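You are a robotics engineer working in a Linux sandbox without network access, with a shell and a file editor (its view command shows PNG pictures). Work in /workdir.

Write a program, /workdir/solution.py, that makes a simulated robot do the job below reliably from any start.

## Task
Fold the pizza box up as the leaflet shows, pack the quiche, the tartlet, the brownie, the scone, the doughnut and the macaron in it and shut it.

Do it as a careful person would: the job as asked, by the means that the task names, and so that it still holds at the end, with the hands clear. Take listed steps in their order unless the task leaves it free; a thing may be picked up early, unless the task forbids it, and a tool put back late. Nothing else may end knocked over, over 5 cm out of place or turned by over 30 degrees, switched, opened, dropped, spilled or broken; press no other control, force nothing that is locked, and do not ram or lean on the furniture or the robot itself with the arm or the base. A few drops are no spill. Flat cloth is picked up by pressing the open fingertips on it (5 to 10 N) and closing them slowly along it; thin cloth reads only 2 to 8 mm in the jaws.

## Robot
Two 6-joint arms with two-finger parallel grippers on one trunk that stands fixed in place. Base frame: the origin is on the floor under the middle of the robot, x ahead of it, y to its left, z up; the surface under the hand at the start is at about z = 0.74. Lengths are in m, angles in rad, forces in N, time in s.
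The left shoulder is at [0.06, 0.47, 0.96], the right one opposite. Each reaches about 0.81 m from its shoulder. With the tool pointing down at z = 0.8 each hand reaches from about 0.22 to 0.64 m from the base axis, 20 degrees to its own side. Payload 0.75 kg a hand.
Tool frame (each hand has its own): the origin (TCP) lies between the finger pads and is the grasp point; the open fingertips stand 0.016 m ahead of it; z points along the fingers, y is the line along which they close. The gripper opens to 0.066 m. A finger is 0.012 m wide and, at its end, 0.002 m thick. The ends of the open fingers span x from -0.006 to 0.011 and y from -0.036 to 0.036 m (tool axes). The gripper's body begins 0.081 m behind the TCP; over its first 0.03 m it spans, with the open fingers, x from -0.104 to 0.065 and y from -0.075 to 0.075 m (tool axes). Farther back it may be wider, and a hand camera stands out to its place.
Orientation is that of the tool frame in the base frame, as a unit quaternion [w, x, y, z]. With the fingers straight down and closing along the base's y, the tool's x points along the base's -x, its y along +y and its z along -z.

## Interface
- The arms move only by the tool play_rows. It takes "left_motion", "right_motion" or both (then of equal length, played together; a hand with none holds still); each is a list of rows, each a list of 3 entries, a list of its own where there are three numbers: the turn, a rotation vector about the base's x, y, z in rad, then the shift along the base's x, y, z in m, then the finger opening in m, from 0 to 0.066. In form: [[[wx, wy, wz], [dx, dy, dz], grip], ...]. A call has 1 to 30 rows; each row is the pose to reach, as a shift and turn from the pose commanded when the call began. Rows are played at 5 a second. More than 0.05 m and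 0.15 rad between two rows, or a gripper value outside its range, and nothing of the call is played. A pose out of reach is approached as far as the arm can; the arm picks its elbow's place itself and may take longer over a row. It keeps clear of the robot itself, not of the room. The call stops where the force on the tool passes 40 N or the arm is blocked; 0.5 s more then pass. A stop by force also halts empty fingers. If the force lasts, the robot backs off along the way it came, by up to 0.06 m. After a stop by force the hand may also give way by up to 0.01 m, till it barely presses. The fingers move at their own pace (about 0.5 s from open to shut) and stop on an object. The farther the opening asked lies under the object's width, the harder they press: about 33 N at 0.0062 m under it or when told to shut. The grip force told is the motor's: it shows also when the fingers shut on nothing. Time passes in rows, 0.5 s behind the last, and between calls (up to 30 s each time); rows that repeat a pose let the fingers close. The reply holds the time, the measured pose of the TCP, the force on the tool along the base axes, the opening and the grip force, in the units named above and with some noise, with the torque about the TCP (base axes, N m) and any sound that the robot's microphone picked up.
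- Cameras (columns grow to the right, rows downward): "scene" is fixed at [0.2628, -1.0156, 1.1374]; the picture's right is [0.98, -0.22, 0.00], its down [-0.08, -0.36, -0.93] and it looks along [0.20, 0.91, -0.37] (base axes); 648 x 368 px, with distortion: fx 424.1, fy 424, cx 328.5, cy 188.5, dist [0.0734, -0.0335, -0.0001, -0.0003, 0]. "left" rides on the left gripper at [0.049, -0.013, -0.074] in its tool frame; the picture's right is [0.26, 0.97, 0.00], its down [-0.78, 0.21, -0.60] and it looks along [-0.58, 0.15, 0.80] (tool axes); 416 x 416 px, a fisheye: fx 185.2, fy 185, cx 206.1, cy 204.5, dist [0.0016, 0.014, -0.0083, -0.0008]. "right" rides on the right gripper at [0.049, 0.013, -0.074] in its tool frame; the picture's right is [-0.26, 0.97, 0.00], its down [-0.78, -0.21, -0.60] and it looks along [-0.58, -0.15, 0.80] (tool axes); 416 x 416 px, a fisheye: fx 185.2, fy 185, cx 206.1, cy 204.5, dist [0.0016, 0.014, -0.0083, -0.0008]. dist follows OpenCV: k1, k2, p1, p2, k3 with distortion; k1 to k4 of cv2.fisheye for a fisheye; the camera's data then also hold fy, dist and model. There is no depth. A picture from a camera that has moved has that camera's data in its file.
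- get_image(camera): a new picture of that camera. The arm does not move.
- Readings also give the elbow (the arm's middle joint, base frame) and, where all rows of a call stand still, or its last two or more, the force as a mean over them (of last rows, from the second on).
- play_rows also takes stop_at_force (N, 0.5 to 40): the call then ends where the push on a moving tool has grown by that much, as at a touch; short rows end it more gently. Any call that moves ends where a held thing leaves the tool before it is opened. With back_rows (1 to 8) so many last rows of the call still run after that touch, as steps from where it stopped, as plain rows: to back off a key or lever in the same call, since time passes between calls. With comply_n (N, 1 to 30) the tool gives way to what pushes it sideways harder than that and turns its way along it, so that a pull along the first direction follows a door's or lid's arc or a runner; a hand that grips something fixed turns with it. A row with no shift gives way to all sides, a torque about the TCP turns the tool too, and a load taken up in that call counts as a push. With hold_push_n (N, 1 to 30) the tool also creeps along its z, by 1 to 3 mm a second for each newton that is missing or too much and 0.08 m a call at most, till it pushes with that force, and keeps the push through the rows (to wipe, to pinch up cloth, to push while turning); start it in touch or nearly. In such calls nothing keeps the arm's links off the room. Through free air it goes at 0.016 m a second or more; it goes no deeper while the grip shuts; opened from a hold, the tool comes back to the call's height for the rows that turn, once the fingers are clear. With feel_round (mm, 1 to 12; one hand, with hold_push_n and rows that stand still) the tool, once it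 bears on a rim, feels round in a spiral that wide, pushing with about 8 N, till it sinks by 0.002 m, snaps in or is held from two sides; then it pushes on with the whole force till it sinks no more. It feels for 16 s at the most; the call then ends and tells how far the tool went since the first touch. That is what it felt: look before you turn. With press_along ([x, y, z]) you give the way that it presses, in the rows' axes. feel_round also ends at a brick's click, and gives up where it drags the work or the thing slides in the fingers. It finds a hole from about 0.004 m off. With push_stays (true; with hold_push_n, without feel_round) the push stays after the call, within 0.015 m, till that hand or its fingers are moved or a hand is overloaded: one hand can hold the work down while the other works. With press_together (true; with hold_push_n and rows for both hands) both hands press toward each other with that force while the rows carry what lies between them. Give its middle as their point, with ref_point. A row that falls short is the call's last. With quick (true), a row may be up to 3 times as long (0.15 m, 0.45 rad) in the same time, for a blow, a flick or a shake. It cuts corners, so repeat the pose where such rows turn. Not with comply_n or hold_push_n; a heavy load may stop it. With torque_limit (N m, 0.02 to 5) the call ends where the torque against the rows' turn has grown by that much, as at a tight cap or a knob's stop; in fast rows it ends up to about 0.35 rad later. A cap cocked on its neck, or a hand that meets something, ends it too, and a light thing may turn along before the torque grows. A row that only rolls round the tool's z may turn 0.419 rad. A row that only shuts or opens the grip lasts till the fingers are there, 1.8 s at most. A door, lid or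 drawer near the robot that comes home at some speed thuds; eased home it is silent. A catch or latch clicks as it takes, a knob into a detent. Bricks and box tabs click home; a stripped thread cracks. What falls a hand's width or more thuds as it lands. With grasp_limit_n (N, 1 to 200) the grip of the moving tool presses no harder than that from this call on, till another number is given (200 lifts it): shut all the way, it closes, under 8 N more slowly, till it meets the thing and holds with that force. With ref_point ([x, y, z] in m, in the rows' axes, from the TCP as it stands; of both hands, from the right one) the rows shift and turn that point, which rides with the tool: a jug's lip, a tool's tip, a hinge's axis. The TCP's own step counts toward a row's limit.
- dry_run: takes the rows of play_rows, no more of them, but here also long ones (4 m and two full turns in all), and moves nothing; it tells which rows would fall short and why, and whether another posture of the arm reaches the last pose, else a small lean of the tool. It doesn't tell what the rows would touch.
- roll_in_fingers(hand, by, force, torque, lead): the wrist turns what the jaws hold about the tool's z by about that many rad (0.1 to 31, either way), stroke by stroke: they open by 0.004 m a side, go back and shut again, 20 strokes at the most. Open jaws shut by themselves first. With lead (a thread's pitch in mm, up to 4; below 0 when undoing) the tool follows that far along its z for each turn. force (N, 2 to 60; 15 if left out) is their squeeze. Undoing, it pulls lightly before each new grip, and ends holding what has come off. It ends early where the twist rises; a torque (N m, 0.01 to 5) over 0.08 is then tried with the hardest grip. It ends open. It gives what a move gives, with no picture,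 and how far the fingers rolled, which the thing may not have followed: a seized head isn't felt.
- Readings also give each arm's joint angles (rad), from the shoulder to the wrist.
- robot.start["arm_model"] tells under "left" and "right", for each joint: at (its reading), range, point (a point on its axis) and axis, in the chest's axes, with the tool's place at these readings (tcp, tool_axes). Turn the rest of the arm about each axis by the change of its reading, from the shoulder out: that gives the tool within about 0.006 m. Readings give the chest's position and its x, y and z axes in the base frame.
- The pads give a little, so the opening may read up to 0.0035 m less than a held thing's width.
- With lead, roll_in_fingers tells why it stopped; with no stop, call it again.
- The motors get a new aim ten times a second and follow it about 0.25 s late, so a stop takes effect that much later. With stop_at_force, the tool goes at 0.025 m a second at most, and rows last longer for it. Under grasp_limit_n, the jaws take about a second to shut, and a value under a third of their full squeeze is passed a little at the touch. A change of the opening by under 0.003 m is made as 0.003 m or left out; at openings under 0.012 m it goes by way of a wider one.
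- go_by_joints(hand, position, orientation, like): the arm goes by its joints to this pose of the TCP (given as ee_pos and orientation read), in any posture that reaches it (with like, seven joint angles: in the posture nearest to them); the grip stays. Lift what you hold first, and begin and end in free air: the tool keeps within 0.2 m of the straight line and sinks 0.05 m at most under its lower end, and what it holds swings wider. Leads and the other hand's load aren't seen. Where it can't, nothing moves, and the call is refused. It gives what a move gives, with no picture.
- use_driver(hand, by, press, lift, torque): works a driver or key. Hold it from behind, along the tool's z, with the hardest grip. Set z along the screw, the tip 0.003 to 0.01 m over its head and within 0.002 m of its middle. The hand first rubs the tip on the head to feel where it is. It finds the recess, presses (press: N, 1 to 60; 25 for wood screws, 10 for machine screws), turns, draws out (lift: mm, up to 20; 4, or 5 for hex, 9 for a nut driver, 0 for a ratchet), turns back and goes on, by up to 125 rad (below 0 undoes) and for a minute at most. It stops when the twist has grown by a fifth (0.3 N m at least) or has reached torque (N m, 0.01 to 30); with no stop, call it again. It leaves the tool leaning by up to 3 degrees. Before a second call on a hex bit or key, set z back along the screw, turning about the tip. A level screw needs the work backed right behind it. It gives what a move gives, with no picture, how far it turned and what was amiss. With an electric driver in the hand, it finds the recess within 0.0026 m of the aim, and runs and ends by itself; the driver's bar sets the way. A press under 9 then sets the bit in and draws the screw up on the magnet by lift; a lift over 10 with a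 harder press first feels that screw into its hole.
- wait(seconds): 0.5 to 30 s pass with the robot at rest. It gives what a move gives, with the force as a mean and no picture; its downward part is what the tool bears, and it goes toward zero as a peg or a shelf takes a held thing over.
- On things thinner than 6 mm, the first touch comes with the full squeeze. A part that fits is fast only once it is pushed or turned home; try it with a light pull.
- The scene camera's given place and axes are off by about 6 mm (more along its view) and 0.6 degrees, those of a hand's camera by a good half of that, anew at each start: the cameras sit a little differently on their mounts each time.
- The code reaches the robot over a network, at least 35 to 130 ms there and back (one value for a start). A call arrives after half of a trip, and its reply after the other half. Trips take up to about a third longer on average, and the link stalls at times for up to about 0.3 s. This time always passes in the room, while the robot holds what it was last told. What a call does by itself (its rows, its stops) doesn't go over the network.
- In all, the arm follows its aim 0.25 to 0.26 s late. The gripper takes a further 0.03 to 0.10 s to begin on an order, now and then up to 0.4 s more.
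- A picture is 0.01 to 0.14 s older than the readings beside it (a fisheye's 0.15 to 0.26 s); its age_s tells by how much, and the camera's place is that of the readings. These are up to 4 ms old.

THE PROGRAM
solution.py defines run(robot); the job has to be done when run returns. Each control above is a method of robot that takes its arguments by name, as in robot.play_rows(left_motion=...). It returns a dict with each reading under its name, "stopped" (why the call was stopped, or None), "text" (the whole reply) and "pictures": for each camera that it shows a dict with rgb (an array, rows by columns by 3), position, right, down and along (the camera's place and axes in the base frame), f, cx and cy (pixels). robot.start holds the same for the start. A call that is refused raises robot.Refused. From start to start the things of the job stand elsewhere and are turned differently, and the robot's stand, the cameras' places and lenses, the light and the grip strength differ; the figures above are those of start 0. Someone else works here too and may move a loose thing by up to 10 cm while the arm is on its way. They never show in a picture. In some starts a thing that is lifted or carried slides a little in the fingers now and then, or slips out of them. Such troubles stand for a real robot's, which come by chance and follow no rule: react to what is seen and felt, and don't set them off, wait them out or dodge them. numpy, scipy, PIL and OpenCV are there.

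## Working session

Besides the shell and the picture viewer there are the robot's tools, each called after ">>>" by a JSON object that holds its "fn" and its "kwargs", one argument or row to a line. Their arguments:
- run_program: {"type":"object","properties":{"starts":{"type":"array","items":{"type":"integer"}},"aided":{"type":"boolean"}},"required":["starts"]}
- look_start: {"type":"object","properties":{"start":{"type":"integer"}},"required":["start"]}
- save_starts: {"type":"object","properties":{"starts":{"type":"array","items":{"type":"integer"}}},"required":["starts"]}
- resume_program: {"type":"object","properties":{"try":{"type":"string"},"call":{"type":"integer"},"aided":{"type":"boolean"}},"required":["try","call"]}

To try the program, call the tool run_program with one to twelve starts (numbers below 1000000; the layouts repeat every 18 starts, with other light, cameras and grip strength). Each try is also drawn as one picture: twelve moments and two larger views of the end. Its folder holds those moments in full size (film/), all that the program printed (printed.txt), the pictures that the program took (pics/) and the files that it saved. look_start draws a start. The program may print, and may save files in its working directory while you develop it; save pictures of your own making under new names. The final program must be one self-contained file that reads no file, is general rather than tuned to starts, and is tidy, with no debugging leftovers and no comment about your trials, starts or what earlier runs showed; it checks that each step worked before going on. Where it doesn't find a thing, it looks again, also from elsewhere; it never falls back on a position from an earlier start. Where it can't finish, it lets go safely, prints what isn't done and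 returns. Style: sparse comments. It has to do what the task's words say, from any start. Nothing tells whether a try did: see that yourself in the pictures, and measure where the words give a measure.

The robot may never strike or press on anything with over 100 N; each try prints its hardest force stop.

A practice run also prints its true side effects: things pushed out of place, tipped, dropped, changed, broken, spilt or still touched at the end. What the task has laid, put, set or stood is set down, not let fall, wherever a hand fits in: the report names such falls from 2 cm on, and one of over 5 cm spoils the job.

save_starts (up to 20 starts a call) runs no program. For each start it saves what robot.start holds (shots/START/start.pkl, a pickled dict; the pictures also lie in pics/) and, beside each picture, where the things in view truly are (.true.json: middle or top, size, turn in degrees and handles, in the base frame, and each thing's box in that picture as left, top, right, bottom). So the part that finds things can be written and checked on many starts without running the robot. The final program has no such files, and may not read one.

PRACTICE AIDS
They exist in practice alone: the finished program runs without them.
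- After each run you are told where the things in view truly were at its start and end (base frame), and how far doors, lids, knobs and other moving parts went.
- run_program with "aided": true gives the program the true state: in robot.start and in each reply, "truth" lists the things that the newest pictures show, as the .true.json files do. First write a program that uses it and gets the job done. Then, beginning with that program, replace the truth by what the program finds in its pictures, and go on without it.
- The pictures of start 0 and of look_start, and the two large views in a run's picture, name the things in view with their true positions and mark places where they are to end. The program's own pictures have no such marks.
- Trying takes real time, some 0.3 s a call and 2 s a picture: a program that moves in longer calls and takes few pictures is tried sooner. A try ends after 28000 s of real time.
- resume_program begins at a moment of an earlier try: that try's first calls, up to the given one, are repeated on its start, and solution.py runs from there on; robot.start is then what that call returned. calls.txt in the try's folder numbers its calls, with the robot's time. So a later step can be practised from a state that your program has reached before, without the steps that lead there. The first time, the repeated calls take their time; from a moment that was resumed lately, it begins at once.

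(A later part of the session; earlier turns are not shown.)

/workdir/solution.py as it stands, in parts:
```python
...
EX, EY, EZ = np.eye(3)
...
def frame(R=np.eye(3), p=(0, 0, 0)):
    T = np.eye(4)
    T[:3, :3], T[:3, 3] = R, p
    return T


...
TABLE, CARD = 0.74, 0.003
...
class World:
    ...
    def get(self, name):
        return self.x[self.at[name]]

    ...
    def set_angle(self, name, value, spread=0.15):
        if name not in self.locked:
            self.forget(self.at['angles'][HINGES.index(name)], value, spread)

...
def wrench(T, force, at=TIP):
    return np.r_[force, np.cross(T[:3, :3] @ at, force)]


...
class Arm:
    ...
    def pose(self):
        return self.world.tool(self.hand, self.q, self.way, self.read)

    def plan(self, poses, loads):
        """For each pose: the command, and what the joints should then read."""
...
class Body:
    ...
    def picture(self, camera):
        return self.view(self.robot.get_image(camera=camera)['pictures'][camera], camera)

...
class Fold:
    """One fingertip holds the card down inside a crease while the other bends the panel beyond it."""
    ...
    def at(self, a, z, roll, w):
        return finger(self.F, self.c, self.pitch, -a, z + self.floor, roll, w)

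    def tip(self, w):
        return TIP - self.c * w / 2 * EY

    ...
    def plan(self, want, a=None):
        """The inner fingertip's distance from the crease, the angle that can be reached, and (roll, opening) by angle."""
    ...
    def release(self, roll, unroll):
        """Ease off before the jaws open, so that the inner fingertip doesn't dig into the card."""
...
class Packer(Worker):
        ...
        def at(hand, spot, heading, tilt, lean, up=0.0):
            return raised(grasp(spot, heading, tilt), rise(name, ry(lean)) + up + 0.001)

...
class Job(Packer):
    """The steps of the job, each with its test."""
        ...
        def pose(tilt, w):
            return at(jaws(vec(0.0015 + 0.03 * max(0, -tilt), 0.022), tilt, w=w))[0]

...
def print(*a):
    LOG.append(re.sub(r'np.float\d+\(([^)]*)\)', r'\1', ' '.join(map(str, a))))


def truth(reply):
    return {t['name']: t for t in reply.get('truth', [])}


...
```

>>> {"fn": "resume_program", "kwargs": {
  "try": "150_start168",
  "call": 155,
  "aided": true
}}

```text
start 168: the program ran to its end; ended at 260 s after 3 calls; force stops 0; side effects: tartbox is still touched; tartbox left side is still touched; picture: runs/151_start168/film.png
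truly, at the start (base frame, m): pizza box middle [0.497, -0.192, 0.741], turned -169.0 degrees; quiche middle [0.533, 0.101, 0.759], turned 4.0 degrees; pizza box inside top [0.497, -0.193, 0.743], turned -169.0 degrees; tartlet middle [0.615, 0.106, 0.759], turned 4.0 degrees; brownie middle [0.528, 0.183, 0.76], turned 4.0 degrees; scone middle [0.61, 0.188, 0.763], turned 4.0 degrees; doughnut middle [0.523, 0.265, 0.761], turned 4.0 degrees; macaron middle [0.604, 0.27, 0.761], turned 4.0 degrees; pizza box right front ear middle [0.353, -0.09, 0.741], turned to -0.0 degrees (shut 90.0, open 0.0); pizza box right side middle [0.378, -0.215, 0.741], turned to 0.0 degrees (shut 90.0, open 0.0); pizza box front wall middle [0.472, -0.067, 0.741], turned to -0.0 degrees (shut 90.0, open 0.0); pizza box wall top middle [0.467, -0.039, 0.741], turned to -0.0 degrees (shut 90.0, open 0.0); pizza box inner wall middle [0.461, -0.012, 0.741], turned to 0.0 degrees (shut 90.0, open 0.0); pastry board middle [0.569, 0.185, 0.745], turned 4.0 degrees; pizza box right back ear middle [0.402, -0.339, 0.741], turned to 0.0 degrees (shut 90.0, open 0.0); pizza box left front ear middle [0.591, -0.043, 0.741], turned to -0.0 degrees (shut 90.0, open 0.0)
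truly, at the end (base frame, m): pizza box middle [0.381, -0.214, 0.741], turned 180.0 degrees; quiche middle [0.533, 0.101, 0.759], turned 4.0 degrees; pizza box inside top [0.381, -0.216, 0.743], turned 180.0 degrees; tartlet middle [0.615, 0.106, 0.759], turned 4.0 degrees; brownie middle [0.528, 0.183, 0.76], turned 4.0 degrees; scone middle [0.61, 0.188, 0.763], turned 4.0 degrees; doughnut middle [0.523, 0.265, 0.761], turned 4.0 degrees; macaron middle [0.604, 0.27, 0.761], turned 4.0 degrees; pizza box left side middle [0.472, -0.215, 0.766], turned to 101.2 degrees (shut 90.0, open 0.0); pizza box left front ear middle [0.473, -0.087, 0.766], turned to 0.5 degrees (shut 90.0, open 0.0); pizza box front wall middle [0.381, -0.088, 0.742], turned to 0.1 degrees (shut 90.0, open 0.0); pizza box wall top middle [0.382, -0.059, 0.742], turned to -0.0 degrees (shut 90.0, open 0.0); pizza box inner wall middle [0.382, -0.031, 0.742], turned to -0.0 degrees (shut 90.0, open 0.0); pizza box left back ear middle [0.472, -0.341, 0.766], turned to 0.5 degrees (shut 90.0, open 0.0); pizza box right side middle [0.28, -0.214, 0.766], turned to 80.3 degrees (shut 90.0, open 0.0); pizza box right front ear middle [0.28, -0.086, 0.766], turned to -0.7 degrees (shut 90.0, open 0.0)
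truly, parts that move: pizza box right front ear turns from 90 (shut) to 0 (open) degrees: -0 at the start, -5.8 to -0 on the way, -0.7 at the end; pizza box right side turns from 90 (shut) to 0 (open) degrees: 0 at the start, 0 to 137.6 on the way, 80.3 at the end; pizza box front wall turns from 90 (shut) to 0 (open) degrees: -0 at the start, -0 to 0.3 on the way, 0.1 at the end; pizza box wall top turns from 90 (shut) to 0 (open) degrees: -0 at the start, -0 to -0 on the way, -0 at the end; pizza box inner wall turns from 90 (shut) to 0 (open) degrees: 0 at the start, 0 to 0 on the way, -0 at the end; pizza box right back ear turns from 90 (shut) to 0 (open) degrees: 0 at the start, -5.8 to 0.1 on the way, -0.7 at the end; pizza box left front ear turns from 90 (shut) to 0 (open) degrees: -0 at the start, -0 to 0.5 on the way, 0.5 at the end; pizza box left side turns from 90 (shut) to 0 (open) degrees: 0 at the start, 0 to 101.4 on the way, 101.2 at the end
start tips [[0.4927, -0.1463, 0.7774], [0.4688, -0.1492, 0.7483]] z [ 0.77  0.   -0.63] w 0.0378 f 0.1 F [5.7, 3.5, 21.8] None
    [('', [0.381, -0.214, 0.741], None, 0), ('left side', [0.472, -0.215, 0.766], 101.4, None)]
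waited tips [[0.4927, -0.1463, 0.7776], [0.4689, -0.1492, 0.7484]] z [ 0.77  0.   -0.63] w 0.0378 f 0.1 F [5.4, 2.8, 20.7] None
    [('', [0.381, -0.214, 0.741], None, 0), ('left side', [0.472, -0.215, 0.766], 101.2, None)]
[('', [0.381, -0.214, 0.741], None, 0), ('left side', [0.472, -0.215, 0.766], 101.2, None)]
```

```bash
cd /workdir && cp sol_150.py solution.py && cat > src/x17.py <<'EOF'


def job(robot):
    B = robot.B = Job(robot)
    W, arm = B.world, B.arm['right']
    W.x[W.at['box']] = (0.381, -0.214, 0)
    W.set_angle('side+', 0.42, 0.05)
    arm.way = np.zeros(6)
    f = min((Fold(B, 'side+', 'right', c, 0, s) for c in (-1, 1) for s in (-0.06, 0.06)),
            key=lambda f: np.abs(f.at(0.012, CARD / 2, 0.87, arm.width) - arm.pose).sum())
    D = arm.pose[:3, 3] - f.at(0.012, CARD / 2, 0.87, arm.width)[:3, 3]
    print('offset', np.round(D * 1e3), f.c, f.s)
    f.F = frame(p=D) @ f.F
    load = wrench(arm.pose, -27 * EZ, f.tip(arm.width))
    arm.load, arm.grip = load, arm.width
    arm.command = arm.plan([arm.pose], [load])[0][0]
    f.release(0.87, UNROLL)
    B.picture('right')
    t = truth(B.robot.log[-1][2])
    print('after', [(n[10:], t[n]['centre'], t[n].get('now'), t[n].get('tilt')) for n in ('pizza box', 'pizza box left side') if n in t])


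UNROLL = False
EOF
./mk.py x17
```

```text
(no output)
```

>>> {"fn": "resume_program", "kwargs": {
  "try": "150_start168",
  "call": 155,
  "aided": true
}}

```text
start 168: the program ran to its end; ended at 265 s after 3 calls; force stops 0; side effects: tartbox is still touched; picture: runs/152_start168/film.png
truly, at the start (base frame, m): pizza box middle [0.497, -0.192, 0.741], turned -169.0 degrees; quiche middle [0.533, 0.101, 0.759], turned 4.0 degrees; pizza box inside top [0.497, -0.193, 0.743], turned -169.0 degrees; tartlet middle [0.615, 0.106, 0.759], turned 4.0 degrees; brownie middle [0.528, 0.183, 0.76], turned 4.0 degrees; scone middle [0.61, 0.188, 0.763], turned 4.0 degrees; doughnut middle [0.523, 0.265, 0.761], turned 4.0 degrees; macaron middle [0.604, 0.27, 0.761], turned 4.0 degrees; pizza box right front ear middle [0.353, -0.09, 0.741], turned to -0.0 degrees (shut 90.0, open 0.0); pizza box right side middle [0.378, -0.215, 0.741], turned to 0.0 degrees (shut 90.0, open 0.0); pizza box front wall middle [0.472, -0.067, 0.741], turned to -0.0 degrees (shut 90.0, open 0.0); pizza box wall top middle [0.467, -0.039, 0.741], turned to -0.0 degrees (shut 90.0, open 0.0); pizza box inner wall middle [0.461, -0.012, 0.741], turned to 0.0 degrees (shut 90.0, open 0.0); pastry board middle [0.569, 0.185, 0.745], turned 4.0 degrees; pizza box right back ear middle [0.402, -0.339, 0.741], turned to 0.0 degrees (shut 90.0, open 0.0); pizza box left front ear middle [0.591, -0.043, 0.741], turned to -0.0 degrees (shut 90.0, open 0.0)
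truly, at the end (base frame, m): pizza box middle [0.366, -0.204, 0.899], turned -177.0 degrees; quiche middle [0.533, 0.101, 0.759], turned 4.0 degrees; pizza box inside top [0.368, -0.206, 0.9], turned -177.0 degrees; tartlet middle [0.615, 0.106, 0.759], turned 4.0 degrees; brownie middle [0.528, 0.183, 0.76], turned 4.0 degrees; scone middle [0.61, 0.188, 0.763], turned 4.0 degrees; doughnut middle [0.523, 0.265, 0.761], turned 4.0 degrees; macaron middle [0.604, 0.27, 0.761], turned 4.0 degrees; pizza box left front ear middle [0.448, -0.076, 0.821], turned to 0.5 degrees (shut 90.0, open 0.0); pizza box left side middle [0.439, -0.203, 0.812], turned to 53.5 degrees (shut 90.0, open 0.0); pizza box front wall middle [0.375, -0.078, 0.907], turned to -0.0 degrees (shut 90.0, open 0.0); pizza box wall top middle [0.377, -0.049, 0.909], turned to -0.0 degrees (shut 90.0, open 0.0); pizza box inner wall middle [0.379, -0.022, 0.911], turned to -0.0 degrees (shut 90.0, open 0.0); pizza box left back ear middle [0.43, -0.329, 0.804], turned to 0.5 degrees (shut 90.0, open 0.0); pizza box right front ear middle [0.346, -0.081, 1.007], turned to -0.7 degrees (shut 90.0, open 0.0); pizza box right side middle [0.338, -0.208, 0.999], turned to 80.2 degrees (shut 90.0, open 0.0)
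truly, parts that move: pizza box right front ear turns from 90 (shut) to 0 (open) degrees: -0 at the start, -0.7 to -0 on the way, -0.7 at the end; pizza box right side turns from 90 (shut) to 0 (open) degrees: 0 at the start, 0 to 80.3 on the way, 80.2 at the end; pizza box front wall turns from 90 (shut) to 0 (open) degrees: -0 at the start, -0 to 0.1 on the way, -0 at the end; pizza box wall top turns from 90 (shut) to 0 (open) degrees: -0 at the start, -0 to -0 on the way, -0 at the end; pizza box inner wall turns from 90 (shut) to 0 (open) degrees: 0 at the start, 0 to 0 on the way, -0 at the end; pizza box right back ear turns from 90 (shut) to 0 (open) degrees: 0 at the start, 0 to 0 on the way, 0 at the end; pizza box left front ear turns from 90 (shut) to 0 (open) degrees: -0 at the start, -0 to 0.5 on the way, 0.5 at the end; pizza box left side turns from 90 (shut) to 0 (open) degrees: 101.4 at the start, 53.5 to 101.4 on the way, 53.5 at the end
3 calls, cpu 0
offset [3. 3. 5.] -1 0.06
after [('', [0.366, -0.204, 0.899], None, 60), ('left side', [0.439, -0.203, 0.812], 53.5, None)]
```

```bash
cd /workdir && cat runs/152_start168/log.txt; sed -i 's/^UNROLL = False/UNROLL = True/' src/x17.py && ./mk.py x17
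```

```text
offset [3. 3. 5.] -1 0.06
after [('', [0.366, -0.204, 0.899], None, 60), ('left side', [0.439, -0.203, 0.812], 53.5, None)]
```

>>> {"fn": "resume_program", "kwargs": {
  "try": "150_start168",
  "call": 155,
  "aided": true
}}

```text
start 168: the program ran to its end; ended at 264 s after 3 calls; force stops 0; side effects: none; picture: runs/153_start168/film.png
truly, at the start (base frame, m): pizza box middle [0.497, -0.192, 0.741], turned -169.0 degrees; quiche middle [0.533, 0.101, 0.759], turned 4.0 degrees; pizza box inside top [0.497, -0.193, 0.743], turned -169.0 degrees; tartlet middle [0.615, 0.106, 0.759], turned 4.0 degrees; brownie middle [0.528, 0.183, 0.76], turned 4.0 degrees; scone middle [0.61, 0.188, 0.763], turned 4.0 degrees; doughnut middle [0.523, 0.265, 0.761], turned 4.0 degrees; macaron middle [0.604, 0.27, 0.761], turned 4.0 degrees; pizza box right front ear middle [0.353, -0.09, 0.741], turned to -0.0 degrees (shut 90.0, open 0.0); pizza box right side middle [0.378, -0.215, 0.741], turned to 0.0 degrees (shut 90.0, open 0.0); pizza box front wall middle [0.472, -0.067, 0.741], turned to -0.0 degrees (shut 90.0, open 0.0); pizza box wall top middle [0.467, -0.039, 0.741], turned to -0.0 degrees (shut 90.0, open 0.0); pizza box inner wall middle [0.461, -0.012, 0.741], turned to 0.0 degrees (shut 90.0, open 0.0); pastry board middle [0.569, 0.185, 0.745], turned 4.0 degrees; pizza box right back ear middle [0.402, -0.339, 0.741], turned to 0.0 degrees (shut 90.0, open 0.0); pizza box left front ear middle [0.591, -0.043, 0.741], turned to -0.0 degrees (shut 90.0, open 0.0)
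truly, at the end (base frame, m): pizza box middle [0.371, -0.212, 0.741], turned 178.0 degrees; quiche middle [0.533, 0.101, 0.759], turned 4.0 degrees; pizza box inside top [0.371, -0.214, 0.743], turned 178.0 degrees; tartlet middle [0.615, 0.106, 0.759], turned 4.0 degrees; brownie middle [0.528, 0.183, 0.76], turned 4.0 degrees; scone middle [0.61, 0.188, 0.763], turned 4.0 degrees; doughnut middle [0.523, 0.265, 0.761], turned 4.0 degrees; macaron middle [0.604, 0.27, 0.761], turned 4.0 degrees; pizza box left front ear middle [0.487, -0.089, 0.762], turned to 0.5 degrees (shut 90.0, open 0.0); pizza box left side middle [0.483, -0.216, 0.762], turned to 53.9 degrees (shut 90.0, open 0.0); pizza box front wall middle [0.376, -0.085, 0.742], turned to 0.0 degrees (shut 90.0, open 0.0); pizza box wall top middle [0.377, -0.057, 0.742], turned to -0.0 degrees (shut 90.0, open 0.0); pizza box inner wall middle [0.378, -0.029, 0.742], turned to -0.0 degrees (shut 90.0, open 0.0); pizza box right front ear middle [0.275, -0.081, 0.766], turned to -0.7 degrees (shut 90.0, open 0.0); pizza box right side middle [0.271, -0.208, 0.766], turned to 80.2 degrees (shut 90.0, open 0.0); pizza box left back ear middle [0.478, -0.342, 0.762], turned to 0.5 degrees (shut 90.0, open 0.0)
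truly, parts that move: pizza box right front ear turns from 90 (shut) to 0 (open) degrees: -0 at the start, -0.7 to -0 on the way, -0.7 at the end; pizza box right side turns from 90 (shut) to 0 (open) degrees: 0 at the start, 0 to 80.3 on the way, 80.2 at the end; pizza box front wall turns from 90 (shut) to 0 (open) degrees: -0 at the start, -0 to 0.1 on the way, 0 at the end; pizza box wall top turns from 90 (shut) to 0 (open) degrees: -0 at the start, -0 to -0 on the way, -0 at the end; pizza box inner wall turns from 90 (shut) to 0 (open) degrees: 0 at the start, 0 to 0 on the way, -0 at the end; pizza box right back ear turns from 90 (shut) to 0 (open) degrees: 0 at the start, 0 to 0 on the way, 0 at the end; pizza box left front ear turns from 90 (shut) to 0 (open) degrees: -0 at the start, -0 to 0.5 on the way, 0.5 at the end; pizza box left side turns from 90 (shut) to 0 (open) degrees: 101.4 at the start, 53.9 to 101.4 on the way, 53.9 at the end
3 calls, cpu 0
offset [3. 3. 5.] -1 0.06
after [('', [0.371, -0.212, 0.741], None, 0), ('left side', [0.483, -0.216, 0.762], 53.9, None)]
```

```bash
cd /workdir && cat runs/153_start168/log.txt; python3 - <<EOF
for s in (158,159):
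    L=[l.split() for l in open(f'runs/150_start{s}/calls.txt')]
    a,b=(380,560) if s==158 else (560,760)
    print(s,' '.join((f"{float(l[1])-float(p[1]):.1f}" if l[3][:2]=='pl' else f"[{l[0]}]" if l[3][:2]=='ge' else 'J') for p,l in zip(L[a:],L[a+1:b])))
EOF
```

```text
offset [3. 3. 5.] -1 0.06
after [('', [0.371, -0.212, 0.741], None, 0), ('left side', [0.483, -0.216, 0.762], 53.9, None)]
158 [382] J 0.7 J 1.2 [387] 1.1 1.2 2.5 1.8 [392] J 0.8 J 0.8 [397] 1.1 1.2 0.9 J 1.3 [403] 1.4 1.6 1.2 1.1 1.2 1.1 1.7 1.6 1.1 1.2 1.6 1.2 1.1 2.2 0.9 1.7 0.7 1.3 1.8 1.7 1.1 1.4 1.7 2.0 J 1.2 1.1 0.8 [432] 0.8 1.5 1.1 [436] 1.0 0.7 0.8 1.3 0.9 1.6 1.1 1.2 1.3 2.0 J 0.7 1.4 J 0.7 [452] J 1.3 1.3 [456] J 0.7 J 1.2 [461] 1.0 1.2 1.9 1.8 [466] J 1.2 [469] 0.8 0.7 0.8 1.1 6.9 1.1 1.9 1.3 J 0.7 [480] J 0.7 [483] 0.8 1.1 6.9 1.3 1.1 2.0 1.5 J 0.7 [493] J 0.8 [496] J 0.8 [499] 0.8 1.2 6.3 1.3 1.4 2.0 1.3 J 0.7 [509] J 0.8 [512] J 1.3 [515] 1.1 1.1 1.6 1.7 [520] J 0.7 [523] 1.3 0.7 1.1 6.9 1.1 1.9 1.6 J 0.8 [533] J 0.7 [536] J 0.7 [539] 0.8 0.8 1.2 6.3 1.4 1.0 2.0 1.3 J 0.7 [550] J 0.8 [553] J 0.7 [556] 1.2 0.7 1.2 6.9
159 1.1 1.3 3.8 1.7 [566] J 1.3 [569] 0.9 0.9 1.1 7.0 1.3 5.7 2.6 2.6 1.3 0.8 4.3 [581] J 0.7 [584] J 0.8 [587] J 0.8 [590] 1.2 0.8 1.1 1.7 1.8 1.8 1.2 2.1 1.6 3.4 [601] J 0.7 [604] J 0.9 [607] J 1.0 [610] 1.2 0.8 0.7 1.2 1.2 1.7 1.8 2.0 2.5 1.6 3.4 [622] J 0.8 [625] 1.3 0.8 0.9 1.2 1.2 1.7 1.8 2.5 0.8 1.2 3.4 [637] J 1.3 [640] 1.1 1.3 4.0 1.8 [645] J 0.7 J 0.8 [650] 0.9 1.4 0.9 J 0.8 [656] 1.4 1.9 5.3 1.8 1.4 [662] J 0.7 J 0.7 [667] J 0.8 [670] J 0.7 [673] J 0.9 [676] J 0.7 [679] 0.8 [681] J 0.9 [684] J 0.8 [687] 0.8 [689] J 0.8 [692] J 0.8 [695] 0.9 [697] J 0.8 [700] J 0.8 [703] 0.8 [705] J 0.7 [708] J 0.7 [711] 0.8 [713] J 0.7 [716] J 0.8 [719] 0.8 [721] J 0.8 [724] J 0.8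 [727] 0.8 [729] J 0.8 [732] J 0.9 [735] 0.9 [737] 0.8 1.8 2.4 4.9 [742] 1.1 1.9 2.6 [746] J 0.8 [749] 0.8 [751] 0.8 1.8 0.8 2.3 5.4 [757] 1.0 2.0 2.7
```

```bash
cd /workdir; cat src/fold.py
```

```text
FLAT = 0.36
LENGTH = {'side': 0.0496, 'wing': 0.0418, 'flap': 0.0416}
SPOTS = {'side': (0, -0.03, 0.03, -0.06, 0.06), 'wing': (-0.01, -0.04, 0.02), 'flap': (0, -0.03, 0.03)}


def along(a):
    return vec(np.cos(a), np.sin(a))


def outward(a):
    return vec(np.sin(a), -np.cos(a))


def finger(F, c, pitch, x, z, roll, w):
    """The tool across the crease F, with the low corner of its inner fingertip at (x, z); c tells which way round it is."""
    R = ry(-roll) @ rx(pitch) @ aim(-EZ, c * EY)
    return F @ held(R, vec(x, 0, z), TIP - np.clip(c * pitch * 10, -1, 1) * CORNER - c * w / 2 * EY)


class Fold:
    """One fingertip holds the card down inside a crease while the other bends the panel beyond it."""

    def __init__(self, job, name, hand, c, pitch, s):
        self.job, self.name, self.hand, self.c, self.pitch, self.s = job, name, hand, c, pitch, s
        self.arm, self.length, self.floor = job.arm[hand], LENGTH[name.strip('+-')], 0.0
        self.update()

    def update(self):
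        world = self.job.world
        self.F, self.rest = world.crease(self.name, self.s), world.angles[self.name]
        self.flat = self.rest < FLAT
        self.start = max(0, self.rest - 0.07) if self.flat else self.rest

    def at(self, a, z, roll, w):
        return finger(self.F, self.c, self.pitch, -a, z + self.floor, roll, w)

    def tip(self, w):
        return TIP - self.c * w / 2 * EY

    def bear(self, a, states, force, grips=None, drag=0.0, **options):
        """Play (roll, opening) states with the inner fingertip pressing; then take its height as the card's."""
        arm, poses = self.arm, [self.at(a, CARD / 2, *k) for k in states]
        widths = [w for _, w in states]
        loads = [wrench(T, -f * EZ - drag * self.F[:3, 0], self.tip(w))
                 for T, f, w in zip(poses, np.broadcast_to(force, len(poses)), widths)]
        self.job.play(self.hand, poses, widths if grips is None else grips, loads, **options)
        higher = apply(arm.pose, self.tip(arm.width))[2] - apply(poses[-1], self.tip(widths[-1]))[2]
        self.floor, arm.wanted = np.clip(self.floor + higher, -0.005, 0.005), arm.q

    def inside(self):
        """How far the inner fingertip is from the crease."""
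        return -apply(inv(self.F) @ self.arm.pose, self.tip(self.arm.width))[0]

    def plan(self, want, a=None):
        """The inner fingertip's distance from the crease, the angle that can be reached, and (roll, opening) by angle."""
        length, start = self.length, self.start
        a = a or min(0.0605 - length * np.cos(start), length + 0.004)
        most = min(0.87, np.arcsin(min(1, 0.026 / a)))

        def edge(t):
            return vec(a, -CARD / 2) + length * along(t) + 0.0015 * outward(t)

        def state(t):
            roll = min(max(np.interp(t, angles, stuck), 0.65 * (t - start - 0.6)), most)
            w = edge(t) @ along(roll) if t - roll < np.pi / 2 else (0.0015 + a * np.sin(t)) / np.sin(t - roll)
            return roll, min(OPEN, w)

        # While the edge sticks to the outer pad, the hand has to roll along with it.
        up, angles = edge(start)[1] + 0.0025 * self.flat, np.linspace(start, np.pi, 80)
        edges = vec(a, -CARD / 2) + (length * along(angles.clip(0, 2)) + 0.0015 * outward(angles.clip(0, 2))).T
        rolls = np.arctan2(edges[:, 1], edges[:, 0]) - np.arcsin((up / np.linalg.norm(edges, axis=1)).clip(-1, 1))
        stuck = np.maximum.accumulate(rolls)
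        locked = angles[(stuck > most) & (angles - most < 1.05)]
        return a, min(want, *locked, most + np.arccos(max(-1, (0.003 - a * np.cos(most)) / length))), state

    def path(self, want):
        a, end, state = self.plan(want)
        return [self.at(a, 0.06, 0, OPEN)] + [self.at(a, 0, *state(t)) for t in np.linspace(self.start, end, 6)]

    def catch(self, a, w, press):
        """Find the roll at which the outer fingertip skims the table, and shut on the card's edge."""
        job, arm, roll, wide = self.job, self.arm, -0.045, min(OPEN, w + 0.005)
        for _ in range(3):
            job.move(self.hand, self.at(a, 0.009, roll, wide), wide, exact=0.0015)
            self.bear(a, [(roll, wide)] * 3, [1, 4, 6])
            self.bear(a, [(roll, x) for x in (wide, wide, w + 0.002, w, w)], press, [wide] + [0] * 4, grasp_limit_n=6)
            tell(job, f'catch {roll:.3f} floor {self.floor * 1e3:.1f} (w{w * 1e3:.0f}) a{self.inside() * 1e3:.0f}', self.hand)  #dev
            if arm.squeeze > 3 and arm.width > self.length - 0.003:
                return roll
            roll += 0.015 if self.inside() < a - 0.0025 else -0.015
            self.bear(a, [(roll, x) for x in np.linspace(arm.width + 0.003, wide, 3)], [6, 3, 0])
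            job.move(self.hand, self.at(a, 0.03, roll, wide))
            job.look(self.hand)
            self.update()
        raise Trouble('the edge slips from the finger')

    def bend(self, want, hold, effort):
        """One stroke; `effort` adds newtons to the press and the squeeze that lift a flat panel by its edge."""
        job, hand, arm, press = self.job, self.hand, self.arm, 27
        job.travel(hand, self.at(self.plan(want)[0], 0.035 + 0.03 * np.sin(self.rest), 0, OPEN), OPEN)
        job.look(hand)
        self.update()
        a, end, state = self.plan(want)
        last, w, below = self.start, state(self.start)[1], 0
        if self.flat:
            below = self.catch(a, w, press + effort) - state(last)[0]
            a, end, state = self.plan(self.start + 1, np.clip(self.inside(), 0.002, a))
        else:
            job.move(hand, self.at(a, 0.008, 0, OPEN), exact=0.0015)
            self.bear(a, [(0, OPEN)] * 3, [1, 4, 6])
            self.bear(a, [(0, x) for x in (OPEN, w + 0.002, w)], press, [OPEN, w, w - 0.005], grasp_limit_n=6)
        # A side that is nipped flat bends its ears outward.
        holding, narrowest = True, max(0.0125, state(want)[1] - 0.002) if 'side' in self.name else 0.0
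        while holding and last < end - 0.05:
            if self.flat and last == self.start:
                angles, squeeze = last + vec(0.03, 0.06, 0.07, 0.07), 6
            elif self.flat:
                # The more the hand rolls, the more its own press shuts the jaws.
                angles = np.r_[last, np.linspace(last, last + 0.31, 22 if last < 0.2 else 9)]
                squeeze = np.interp(last - self.start, [0.07, 0.38, 0.69], [15 + effort, 9 + effort, 5])
            else:
                angles = np.linspace(last, min(end, last + 0.55), 7)[1:]
                squeeze = np.interp(last - state(last)[0], [0.8, 1.2], [5, 20])
            states, last = [(r + below, x) for r, x in map(state, angles)], angles[-1]
            nip = 0.002 if angles[0] - states[0][0] > 0.95 else 0.016 if self.flat else 0.008
            self.expect(last)
            grips = [max(narrowest, min(x - nip, max(arm.grip, arm.width - 0.002))) for _, x in states]
            drag = 10 * (self.flat and last < 1.2)
            self.bear(a, states, press + effort * (last < 0.8), grips, drag, grasp_limit_n=float(squeeze))
            tell(job, f'bend {np.degrees(last):.0f} r{states[-1][0]:.2f} (w{states[-1][1] * 1e3:.0f}) a{self.inside() * 1e3:.0f}', hand)  #dev
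            holding = arm.squeeze > 3 or arm.width > states[-1][1] - 0.012
        if not holding:
            self.expect(angles[0])
        elif hold and last > 2.2:
            self.bear(a, states[-1:] * 4, press, max(narrowest, states[-1][1] - 0.008))
            tell(job, 'nipped', hand)  #dev
            job.take(job.robot.wait(seconds=hold))
        self.release(max(0, state(last)[0]), last > 1.6)
        job.glance(hand)

    def expect(self, bent):
        """Where the panel should spring back to."""
        self.job.expect(self.name, max(self.rest, 0.55 * (bent - 0.26)), 0.3 if bent > 0.6 else 0.1)

    def release(self, roll, unroll):
        """Ease off before the jaws open, so that the inner fingertip doesn't dig into the card."""
        a, w, end = self.inside(), self.arm.width, 0 if unroll else roll
        self.floor = max(self.floor, -0.002)
        self.job.play(self.hand, [self.at(a, z, roll, w) for z in (0.001, 0.003, 0.006)])
        states = np.linspace((0.006, roll, min(OPEN, self.arm.width + 0.003)), (0.006, end, OPEN), 8)
        if self.flat:
            # So near the crease a fingertip can stick; standing it up while low levers it out.
            states, end = [*states[1::2], *[(0.003, r, OPEN) for r in np.linspace(roll, -0.07, 9).clip(0)]], 0
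        away = [self.at(a + 0.006 * end, 0.025, end, OPEN), self.at(a, 0.065, 0, OPEN), self.at(a + 0.05, 0.09, 0, OPEN)]
        away = [self.at(a, 0.009, end, OPEN), away[0]] + through(away)
        self.job.play(self.hand, [self.at(a, *k) for k in states] + away, [k[2] for k in states] + [OPEN] * len(away), free=True)


def on_inner(front, top, inner, r):
    """A point on the outer face of the inner wall, seen along the front crease."""
    a = front + top + inner
    return 0.05 * along(front) + 0.007 * along(front + top) + r * along(a) + 0.0015 * outward(a)


def on_lid(back, lid, r, off=0.0):
    """A point on the outer face of the lid, or `off` it, seen along the back crease."""
    return 0.05 * along(back) + r * along(back + lid) + (0.0015 + off) * outward(back + lid)


def on_flap(back, lid, flap, r, off=0.0015):
    return on_lid(back, lid, 0.1935, -0.0015) + r * along(back + lid + flap) + off * outward(back + lid + flap)


def jaws(outer, tilt, push=(0, 0), w=OPEN):
    """Both fingertips and their pushes, from the outer one, seen along the front crease."""
    return np.array([outer, outer + w * vec(-np.cos(tilt), np.sin(tilt)), push, (0, 0)])


def straddle(F, c, pitch, state):
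    """The tool's pose, opening and load for such a state."""
    outer, inner, *pushes = state
    w = np.linalg.norm(inner - outer)
    T = finger(F, c, pitch, *inner, -np.arctan2(inner[1] - outer[1], outer[0] - inner[0]), w)
    return T, w, sum(wrench(T, F[:3, :3] @ vec(f[0], 0, f[1]), TIP + side * c * w / 2 * EY) for f, side in zip(pushes, (1, -1)))


def raising(front0, top, inner):
    """The outer fingertip goes under the inner wall's edge, stands the front wall up and creases its top."""
    def scoop(front):
        lean = np.interp(front, [0.5, 1.2], [0.42, 0.62])
        curl = np.clip(front / 0.28, 0, 1) * np.minimum(0.15 + 0.4 * vec(top, inner), 0.25)
        shape = front, top + curl[0], inner + curl[1]
        edge, a = on_inner(*shape, 0.0473), sum(shape)
        d = min((edge[1] - 0.002) / np.cos(lean), np.interp(front, [0.1, 0.5], [0.025, 0.019]))
        tip = edge - d * (vec(np.sin(lean), np.cos(lean)) if a < np.pi / 2 - lean else along(a))
        push = outward(a) * np.interp(front, [0, 0.26, 1.2], [0, 2, 2.5]) + along(a) * np.interp(front, [0.15, 0.3], [2, 0])
        return jaws(tip, lean, -push)

    def crease(t):
        i = inner + 0.2
        return jaws(on_inner(1.56, t, i, np.interp(t, [0.3, 1.0], [0.027, 0.022])), 0.7, -7 * outward(1.56 + t + i))

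    x, z = np.maximum(on_inner(front0, top, inner, 0.0473) - (0, 0.02), (-1, 0.002))
    states = [jaws(vec(x + out, z + up), 0.42) for out, up in ((0.012, 0.05), (0.012, 0), (-0.011, 0))]
    states += [scoop(f) for f in (0.12, 0.2, 0.3, 0.5, 0.75, 1.0, 1.2) if f > front0]
    return states + [crease(t) for t in np.linspace(top + 0.15, max(1.45, top + 0.5), 6)]


def rolling(front0, top0, inner0):
    """One fingertip backs the front wall while the other rolls the inner wall over and down."""
    def state(front, top, inner, bend=1.0, back=0.0):
        a, r = front + top + inner, np.interp(top + inner, [1.2, 1.6], [0.025, 0.031])
        tip = on_inner(front, top, inner, r) + back * outward(a)
        low = np.interp(top + inner, [1.3, 2.2, 3.14], [0.036, 0.03, 0.023])
        d = tip - low * along(front) - 0.0015 * outward(front)
        tilt = np.arctan2(d[1], -d[0])
        push = -outward(a) * bend * 0.12 / r
        backing = -outward(front) * max(0, 0.12 - tip[0] * push[1] + tip[1] * push[0]) / low * (tilt < 0.8)
        return np.array([tip + min(OPEN, np.linalg.norm(d)) * along(-min(tilt, 0.8)), tip, backing, push])

    if front0 > 1.4:
        return [jaws(vec(0.011, z), 0.05, w=0.03) for z in (0.08, 0.024)]
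    states = [state(front0, top0, inner0, 0, 0.015)]
    states.insert(0, states[0] + [(0, 0.05), (0, 0.05), (0, 0), (0, 0)])
    states += [state(front0 + k * (1.47 - front0), top0 + 0.15 * k, inner0 + 0.08 * k, 0.5 * k) for k in np.linspace(0, 1, 5)]
    first = min(top0 + inner0 + 0.23, 1.85)
    for both in np.linspace(first + 0.17, 2.55, max(2, round((2.55 - first) / 0.17))):
        top = np.interp(both, [first, 1.9, 3.14], [min(top0 + 0.15, 1.4), 1.4, 1.55])
        states.append(state(np.interp(both, [2, 2.9], [1.47, 1.55]), top, both - top))
    return states


def tucking(lid, flap, r=0.028, push=1.0):
    """One fingertip on the lid and the other on its flap, seen along the back crease."""
    back = np.pi / 2
    return np.array([on_lid(back, lid, 0.166), on_flap(back, lid, flap, r), -outward(back + lid) * 2 * push,
                     -outward(back + lid + flap) * 0.16 / r * push])


def pressing(lid, force=2.0):
    """One fingertip on the lid and the other clear of the front wall."""
    tip = on_lid(np.pi / 2, lid, 0.166)
    return np.array([tip, tip - (0.058, 0.014), (0, -force), (0, 0)])


def ear_pose(world, name, c, pitch, roll, angle, up=0.0, returning=False):
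    """The pose and opening with one fingertip behind the side wall and the other on its ear."""
    sx, sy = (1 if name[-1] == '+' else -1), (1 if name[0] == 'f' else -1)
    R = ry(sx * roll) @ rx(pitch) @ aim(-EZ, c * EY)
    side = 1.58 if returning else np.interp(angle, [1.3, 2.0], [world.angles['side' + name[-1]], 1.55])
    u = 0.046 * np.sin(angle) - 0.008 * np.clip(1.8 - angle, 0, 1)
    v = 0.046 * np.cos(angle) + 0.009 - np.interp(angle, [1.6, 2.8], [0, 0.004])
    w = np.clip(u + (0.002 if returning else np.interp(angle, [1.4, 2.0], [0.02, 0.002])), 0.002, OPEN)
    point = vec(sx * (0.0965 + 0.042 * np.cos(side) - u), sy * (0.098 + v), 0.042 * np.sin(side) + u * np.cos(side) + up)
    return world.box @ held(R, point, TIP - 0.016 * EZ - sx * np.sign(R[0, 1]) * w / 2 * EY), w
```

```bash
cd /workdir; cat src/pack.py; cat fin.py; ls src
```

```text
PACKING = 0.357, 0.372, -0.055, 0.12
PLACES = {name: vec(u, v) for name, (v, u) in zip(PASTRIES, product((-0.058, -0.005, 0.049), (0.036, -0.036)))}
CARRY = TABLE + 0.073
TILTS, STEEP = np.arange(0, 0.76, 0.075), 0.79


def grasp(point, heading, tilt):
    """The tool round a pastry that stands at `point`, with its fingers pointing down and toward `heading`."""
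    out = rz(heading) @ EX
    R = aim(out * np.sin(tilt) - EZ * np.cos(tilt), -out)
    return held(R, point + 0.0115 * EZ, vec(0.003, 0, 0.011))


def carried(T, point):
    return raised(T, CARRY - point[2])


def bearing(hand, point):
    return np.arctan2(*(point - SHOULDER[hand])[1::-1])


class Packer(Worker):
    """Finding the pastries and setting them in the box, with the left hand where it can."""

    def floor(self, points):
        heights = np.full(len(points), TABLE)
        for T, shape, z in ((self.board, BOARD, BOARD_TOP), (self.world.box, PANELS['base'][3], TABLE + CARD)):
            heights[beyond(apply(inv(T), points), shape) < 0] = z
        return heights

    def under(self, point):
        return vec(*point[:2], *self.floor([point]))

    def sight(self, view, name, near, span):
        """Note where a pastry stands, if this picture shows it upright within `span` of `near`."""
        self.food.pop(name, None)
        for span in (span, 0.0):
            score, near, R = find_pastry(view, self.world.camera(view), name, self.under(near), span,
                                         [point for point, _ in self.food.values()])
        spotted(self, name, (score, near, R))  #dev
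        if score > 0.7:
            self.food[name] = near, R
        return name in self.food

    def fit(self, views, name, near, span, lie=None):
        self.food.pop(name, None)
        return fit_pastry(name, [(view, self.world.camera(view)) for view in views], near, span, self.floor, self.food, lie)

    def note(self, name, fitted):
        """Note how a pastry lies, if the fit is good enough."""
        spotted(self, name, fitted)  #dev
        if fitted[0] > 0.25:
            self.food[name] = fitted[1:]
        return name in self.food

    def find_food(self):
        """Look at the board, the box and the table round them, till all pastries are found."""
        board, box, looks = self.board[:3, 3], self.world.box[:3, 3], []
        last = {name: self.food.pop(name)[0] for name in list(self.food) if name not in self.placed}
        names = sorted((name for name in PASTRIES if name not in self.placed), key=lambda name: name not in last)
        self.park('right')
        for point in [board, box, (board + box) / 2] + [board + 0.13 * rz(a) @ EX for a in (0, 1.57, 3.14)] + [box + 0.14 * EX]:
            for _, T in self.vantages(['left'], point, 0.21, 0.2)[:1]:
                self.travel('left', T, OPEN)
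                view = self.calibrate(self.picture('left'))
                looks.append((view, point))
                if point is board:
                    self.board = find_board(self.world, [view])
                if point is box:
                    self.study(view)
                names = [name for name in names if not (name in last and self.sight(view, name, last[name], 0.02))]
                names = [name for name in names if not self.sight(view, name, point, 0.12)]
                self.obstruct()
            if not names:
                return
        self.fallen.update(names)
        for name in names:
            self.note(name, max((self.fit([view], name, point, 0.12) for view, point in looks), key=lambda k: k[0]))

    def inspect(self, name):
        """Look down on a pastry from two sides, to see how it lies."""
        def path(hand, tilt):
            return [raised(grasp(point, bearing(hand, point), tilt), 0.075) @ frame(p=(-0.02, y, 0)) for y in (-0.04, 0.04)]

        point, views = self.food[name][0], []
        hand = 'right' if point[1] < -0.06 else 'left'
        self.park(OTHER[hand])
        for T in path(*self.choose(product([hand], TILTS), path, lambda hand, tilt: 2 * tilt)):
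            self.travel(hand, T, OPEN)
            views.append(self.calibrate(self.picture(hand)))
        self.note(name, self.fit(views, name, point, 0.03))

    def in_box(self, name):
        return apply(inv(self.world.box), self.food[name][0])[:2]

    def packed(self, name):
        if name not in self.food:
            self.find_food()
        if name in self.food and name in self.fallen:
            self.inspect(name)
        if name not in self.food:
            raise Trouble('it is not found')
        self.obstruct()
        spot = self.in_box(name)
        if name not in self.fallen and np.linalg.norm(spot - self.place_for(name)) < 0.015 and np.abs(spot).max() < 0.07:
            self.placed[name] = vec(*spot, CARD / 2)
        return name in self.placed

    def place_for(self, name):
        """The pastry's place in the box, or the nearest that is free."""
        places = np.array(list(product(np.linspace(-0.036, 0.036, 13), np.linspace(-0.062, 0.052, 39))))
        costs = np.linalg.norm(places - PLACES[name], axis=1)
        for other in set(self.food) - {name}:
            apart = np.linalg.norm((places - self.in_box(other)) * (0.85, 1), axis=1)
            costs += 20 * (PASTRIES[name][0] + PASTRIES[other][0] + 0.003 - apart).clip(0)
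        return places[costs.argmin()]

    def room_for(self, name):
        """Level spots that are clear of the other pastries."""
        spots = [self.under((x, y, 0)) for x in np.arange(0.35, 0.6, 0.04) for y in np.arange(-0.13, 0.38, 0.05)]
        rims = (self.board, BOARD, 0.03), (self.world.box, PANELS['base'][3], 0.045)
        return [spot for spot in spots if all(abs(beyond(apply(inv(T), [spot]), shape)[0]) > d for T, shape, d in rims) and
                all(np.linalg.norm(spot - point) > 0.065 for other, (point, _) in self.food.items() if other != name)]

    def taking(self, name, hand, heading, tilt):
        point, R = self.food[name]
        x, y, _ = R[:, np.abs(R[2, :2]).argmin()]
        T = grasp(point, heading + wrap(4 * (np.arctan2(y, x) - heading)) / 4 * (name == 'brownie'), tilt)
        return [carried(T, point), raised(T, 0.025), T]

    def choose_grip(self, name, hands, amiss):
        """A grip across a pastry, and its slant: the tool's tilt at which the pastry will be upright, rated by `amiss`."""
        def top(*how):
            x, y, z = self.food[name][1][:, 2] @ self.taking(name, *how)[2][:3, :3]
            return np.arctan2(-x, -z), y

        def bias(hand, heading, tilt):
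            slant, askew = top(hand, heading, tilt)
            return 0.3 * abs(heading - out[hand]) + 0.5 * max(0, -tilt) + 8 * askew**2 + amiss(hand, slant) + (hand == 'right')

        def sound(how):
            """Whether the grip is fair, and no card stands between the fingertips."""
            between = np.c_[apply(self.taking(name, *how)[2], np.linspace(-EY, EY, 23) * OPEN / 2), np.zeros(23)]
            return bias(*how) < 4.5 and all(slab_gap(between, frames[n], PANELS[n][3]) > 0.002 for n in (*SIDES, *EARS, *WALL))

        frames, out = self.world.frames(), {hand: bearing(hand, self.food[name][0]) for hand in hands}
        ways = product(hands, np.arange(-2.1, 2.11, 0.3), np.r_[TILTS, -TILTS[2::2]])
        options = list(filter(sound, [(hand, out[hand] + turn, tilt) for hand, turn, tilt in ways]))
        if not options:
            raise Trouble('no finger fits beside it')
        how = self.choose(options, partial(self.taking, name), bias, tips=0)
        return how, top(*how)[0]

    @contextmanager
    def holding(self, name, how):
        """Grip a pastry and tell the way up with it; it is put back if what follows goes wrong."""
        hand = how[0]
        self.travel(hand, self.taking(name, *how)[0], OPEN)
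        for within in (0.025, 0.006):
            (point, R), view = self.food[name], self.calibrate(self.picture(hand))
            fallen = name in self.fallen
            seen = self.note(name, self.fit([view], name, point, 0.008, R)) if fallen else self.sight(view, name, point, 0.0)
            if not seen or np.linalg.norm(self.food[name][0] - point) > within:
                raise Trouble('it has moved')
            above, _, T = self.taking(name, *how)
            self.move(hand, above)
        del self.food[name]
        self.fallen.add(name)
        self.move(hand, T, step=0.015, exact=0.002)
        self.play(hand, [T] * 9, 0.0, grasp_limit_n=3.5)
        tell(self, 'gripped', hand)  #dev
        try:
            yield line(T, above, 0.012)
        except Trouble:
            for _ in range(3):
                with suppress(Trouble):
                    if self.arm[hand].grip == 0:
                        self.lower(hand, above, T)
                        self.let_go(hand, name)
            raise

    def pack(self, name):
        def place():
            return apply(self.world.box, (*self.place_for(name), CARD / 2))

        def setting(hand, spin, tilt):
            T = grasp(place(), self.world.get('box')[2] + SIGN[hand] * (np.pi / 2 - spin), tilt)
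            return [carried(T, place()), raised(T, 0.025), raised(T, 0.001)]

        self.put(*PACKING)
        hands = HANDS if self.food[name][0][1] < 0.04 else ['left']
        for hand in hands:
            self.park(OTHER[hand])
        self.obstruct(name)
        if self.food[name][1][2, 2] < 0.7:
            return self.right(name, hands)
        to = {hand: self.choose(product([hand], (0, 0.15, 0.3), TILTS), setting, lambda hand, spin, tilt: spin + 0.3 * tilt,
                                width=2 * PASTRIES[name][0] + 0.009, tips=0) for hand in hands}
        how, slant = self.choose_grip(name, hands, lambda hand, slant: 8 * (slant - to[hand][2])**2)
        hand = how[0]
        with self.holding(name, how) as lift:
            self.carry(hand, lift + line(lift[-1], setting(*to[hand])[0], 0.025))
            self.look(hand)
            above, _, T = setting(*to[hand])
            self.lower(hand, above, raised(T, max(0, rise(name, ry(slant - to[hand][2])))))
            self.let_go(hand, name)
        self.fallen.remove(name)
        view = self.picture(hand)
        self.study(view)
        self.sight(view, name, place(), 0.03) or self.note(name, self.fit([view], name, place(), 0.008, np.eye(3)))

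    def right(self, name, hands):
        """Turn a pastry that has fallen over back, on a free spot and by a quarter turn at a time."""
        def at(hand, spot, heading, tilt, lean, up=0.0):
            return raised(grasp(spot, heading, tilt), rise(name, ry(lean)) + up + 0.001)

        def path(*where):
            swing = [at(*where, k * STEEP, 0) for k in (1, -1) if over]
            return [raised(self.taking(name, *how)[0], 0.015), at(*where, tilt, lean, 0.075), at(*where, tilt, lean)] + swing

        over = self.food[name][1][2, 2] < -0.65
        how, slant = self.choose_grip(name, hands, lambda hand, slant: 2 * max(0, abs(wrap(slant - np.pi * over)) - STEEP))
        hand, arm, tilt = how[0], self.arm[how[0]], np.clip(wrap(slant - np.pi * over), -STEEP, STEEP)
        lean = slant - tilt
        options = [(hand, spot, bearing(hand, spot) + turn)
                   for spot, turn in product(self.room_for(name), (-2.1, -1.55, -1, -0.5, 0, 0.5, 1, 1.55, 2.1))]
        where = self.choose(options, path, lambda hand, spot, heading: 3 * abs(spot[0] - 0.43) + 0.5 * (spot[1] < 0.05),
                            width=0.058, tips=1)
        start, above, T, *_ = path(*where)
        with self.holding(name, how) as lift:
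            self.carry(hand, lift + line(start, above, 0.025))
            self.lower(hand, above, T)
        for lean, upright in ((np.pi, np.pi / 2), (np.pi / 2, 0)) if over else ():
            self.play(hand, [arm.goal] * 3, self.girth(hand, name) + 0.006)
            self.play(hand, [at(*where, t, lean) for t in np.linspace(tilt, STEEP, 16)], free=True)
            self.move(hand, at(*where, STEEP, lean, -0.001), exact=0.002)
            self.play(hand, [arm.goal] * 7, 0.0, grasp_limit_n=3.5)
            tilt = -STEEP
            self.carry(hand, [at(*where, t, np.pi / 2, 0.007) for t in (STEEP, *np.linspace(STEEP, tilt, 17))])
            self.move(hand, at(*where, tilt, upright), step=0.006, exact=0.002)
        self.let_go(hand, name)
        self.food[name] = where[1], np.eye(3)

    def carry(self, hand, poses):
        if self.arm[hand].width > 0.03:
            self.play(hand, poses, free=True, carrying=True)
        if self.arm[hand].width <= 0.03:
            raise Trouble('it has slipped from the fingers')

    def lower(self, hand, above, T):
        here = self.arm[hand].goal
        self.carry(hand, through([here, raised(here, above[2, 3] - here[2, 3]), above], 0.02))
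        self.carry(hand, line(above, T, 0.012) + [T])
        tell(self, 'set', hand)  #dev

    def girth(self, hand, name):
        """How wide a held pastry will be once it is no longer squeezed."""
        return max(self.arm[hand].width, 2 * PASTRIES[name][0])

    def let_go(self, hand, name):
        T = self.arm[hand].goal
        self.play(hand, [T] * 4 + line(T, raised(T, 0.09), 0.015), self.girth(hand, name) + 0.008, free=True)
#!/usr/bin/env python3
import py_compile,re
src=''.join(open(f'/workdir/src/{n}.py').read() for n in ['base','model','track','food','arm','work','fold','pack','job','run'])
src=''.join(l for l in src.splitlines(True) if not l.rstrip().endswith('#dev'))
open('/workdir/solution.py','w').write(src)
py_compile.compile('/workdir/solution.py',doraise=True)
print(len(src.splitlines()),'lines')
arm.py
arm_v1.py
arm_v2.py
arm_v5.py
arm_v6.py
base.py
base_v6.py
dev.py
devlog.py
e10.py
e11.py
e12.py
e13.py
e14.py
e15.py
e16.py
e17.py
e18.py
e19.py
e20.py
e21.py
e22.py
e23.py
e24.py
e25.py
e26.py
e27.py
e28.py
e29.py
e30.py
e31.py
e32.py
e33.py
e34.py
exp1.py
exp2.py
exp3.py
exp4.py
exp5.py
exp6.py
exp7.py
exp8.py
exp9.py
f1.py
f2.py
f3.py
f4.py
f5.py
f6.py
fold.py
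fold_v1.py
fold_v2.py
fold_v3.py
fold_v4.py
fold_v5.py
fold_v6.py
food.py
food2.py
food_v6.py
food_v8.py
food_v9.py
job.py
job_v1.py
job_v10.py
job_v2.py
job_v3.py
job_v4.py
job_v5.py
job_v6.py
job_v7.py
job_v8.py
job_v9.py
m2.py
m3.py
m4.py
main.py
model.py
model_v6.py
pack.py
pack_v10.py
pack_v6.py
pack_v8.py
pack_v9.py
run.py
track.py
track_v1.py
track_v2.py
track_v6.py
track_v7.py
work.py
work_v10.py
work_v5.py
work_v6.py
work_v7.py
work_v8.py
work_v9.py
x1.py
x10.py
x11.py
x12.py
x13.py
x14.py
x15.py
x16.py
x17.py
x2.py
x4.py
x5.py
x6.py
x7.py
x8.py
x9.py
```

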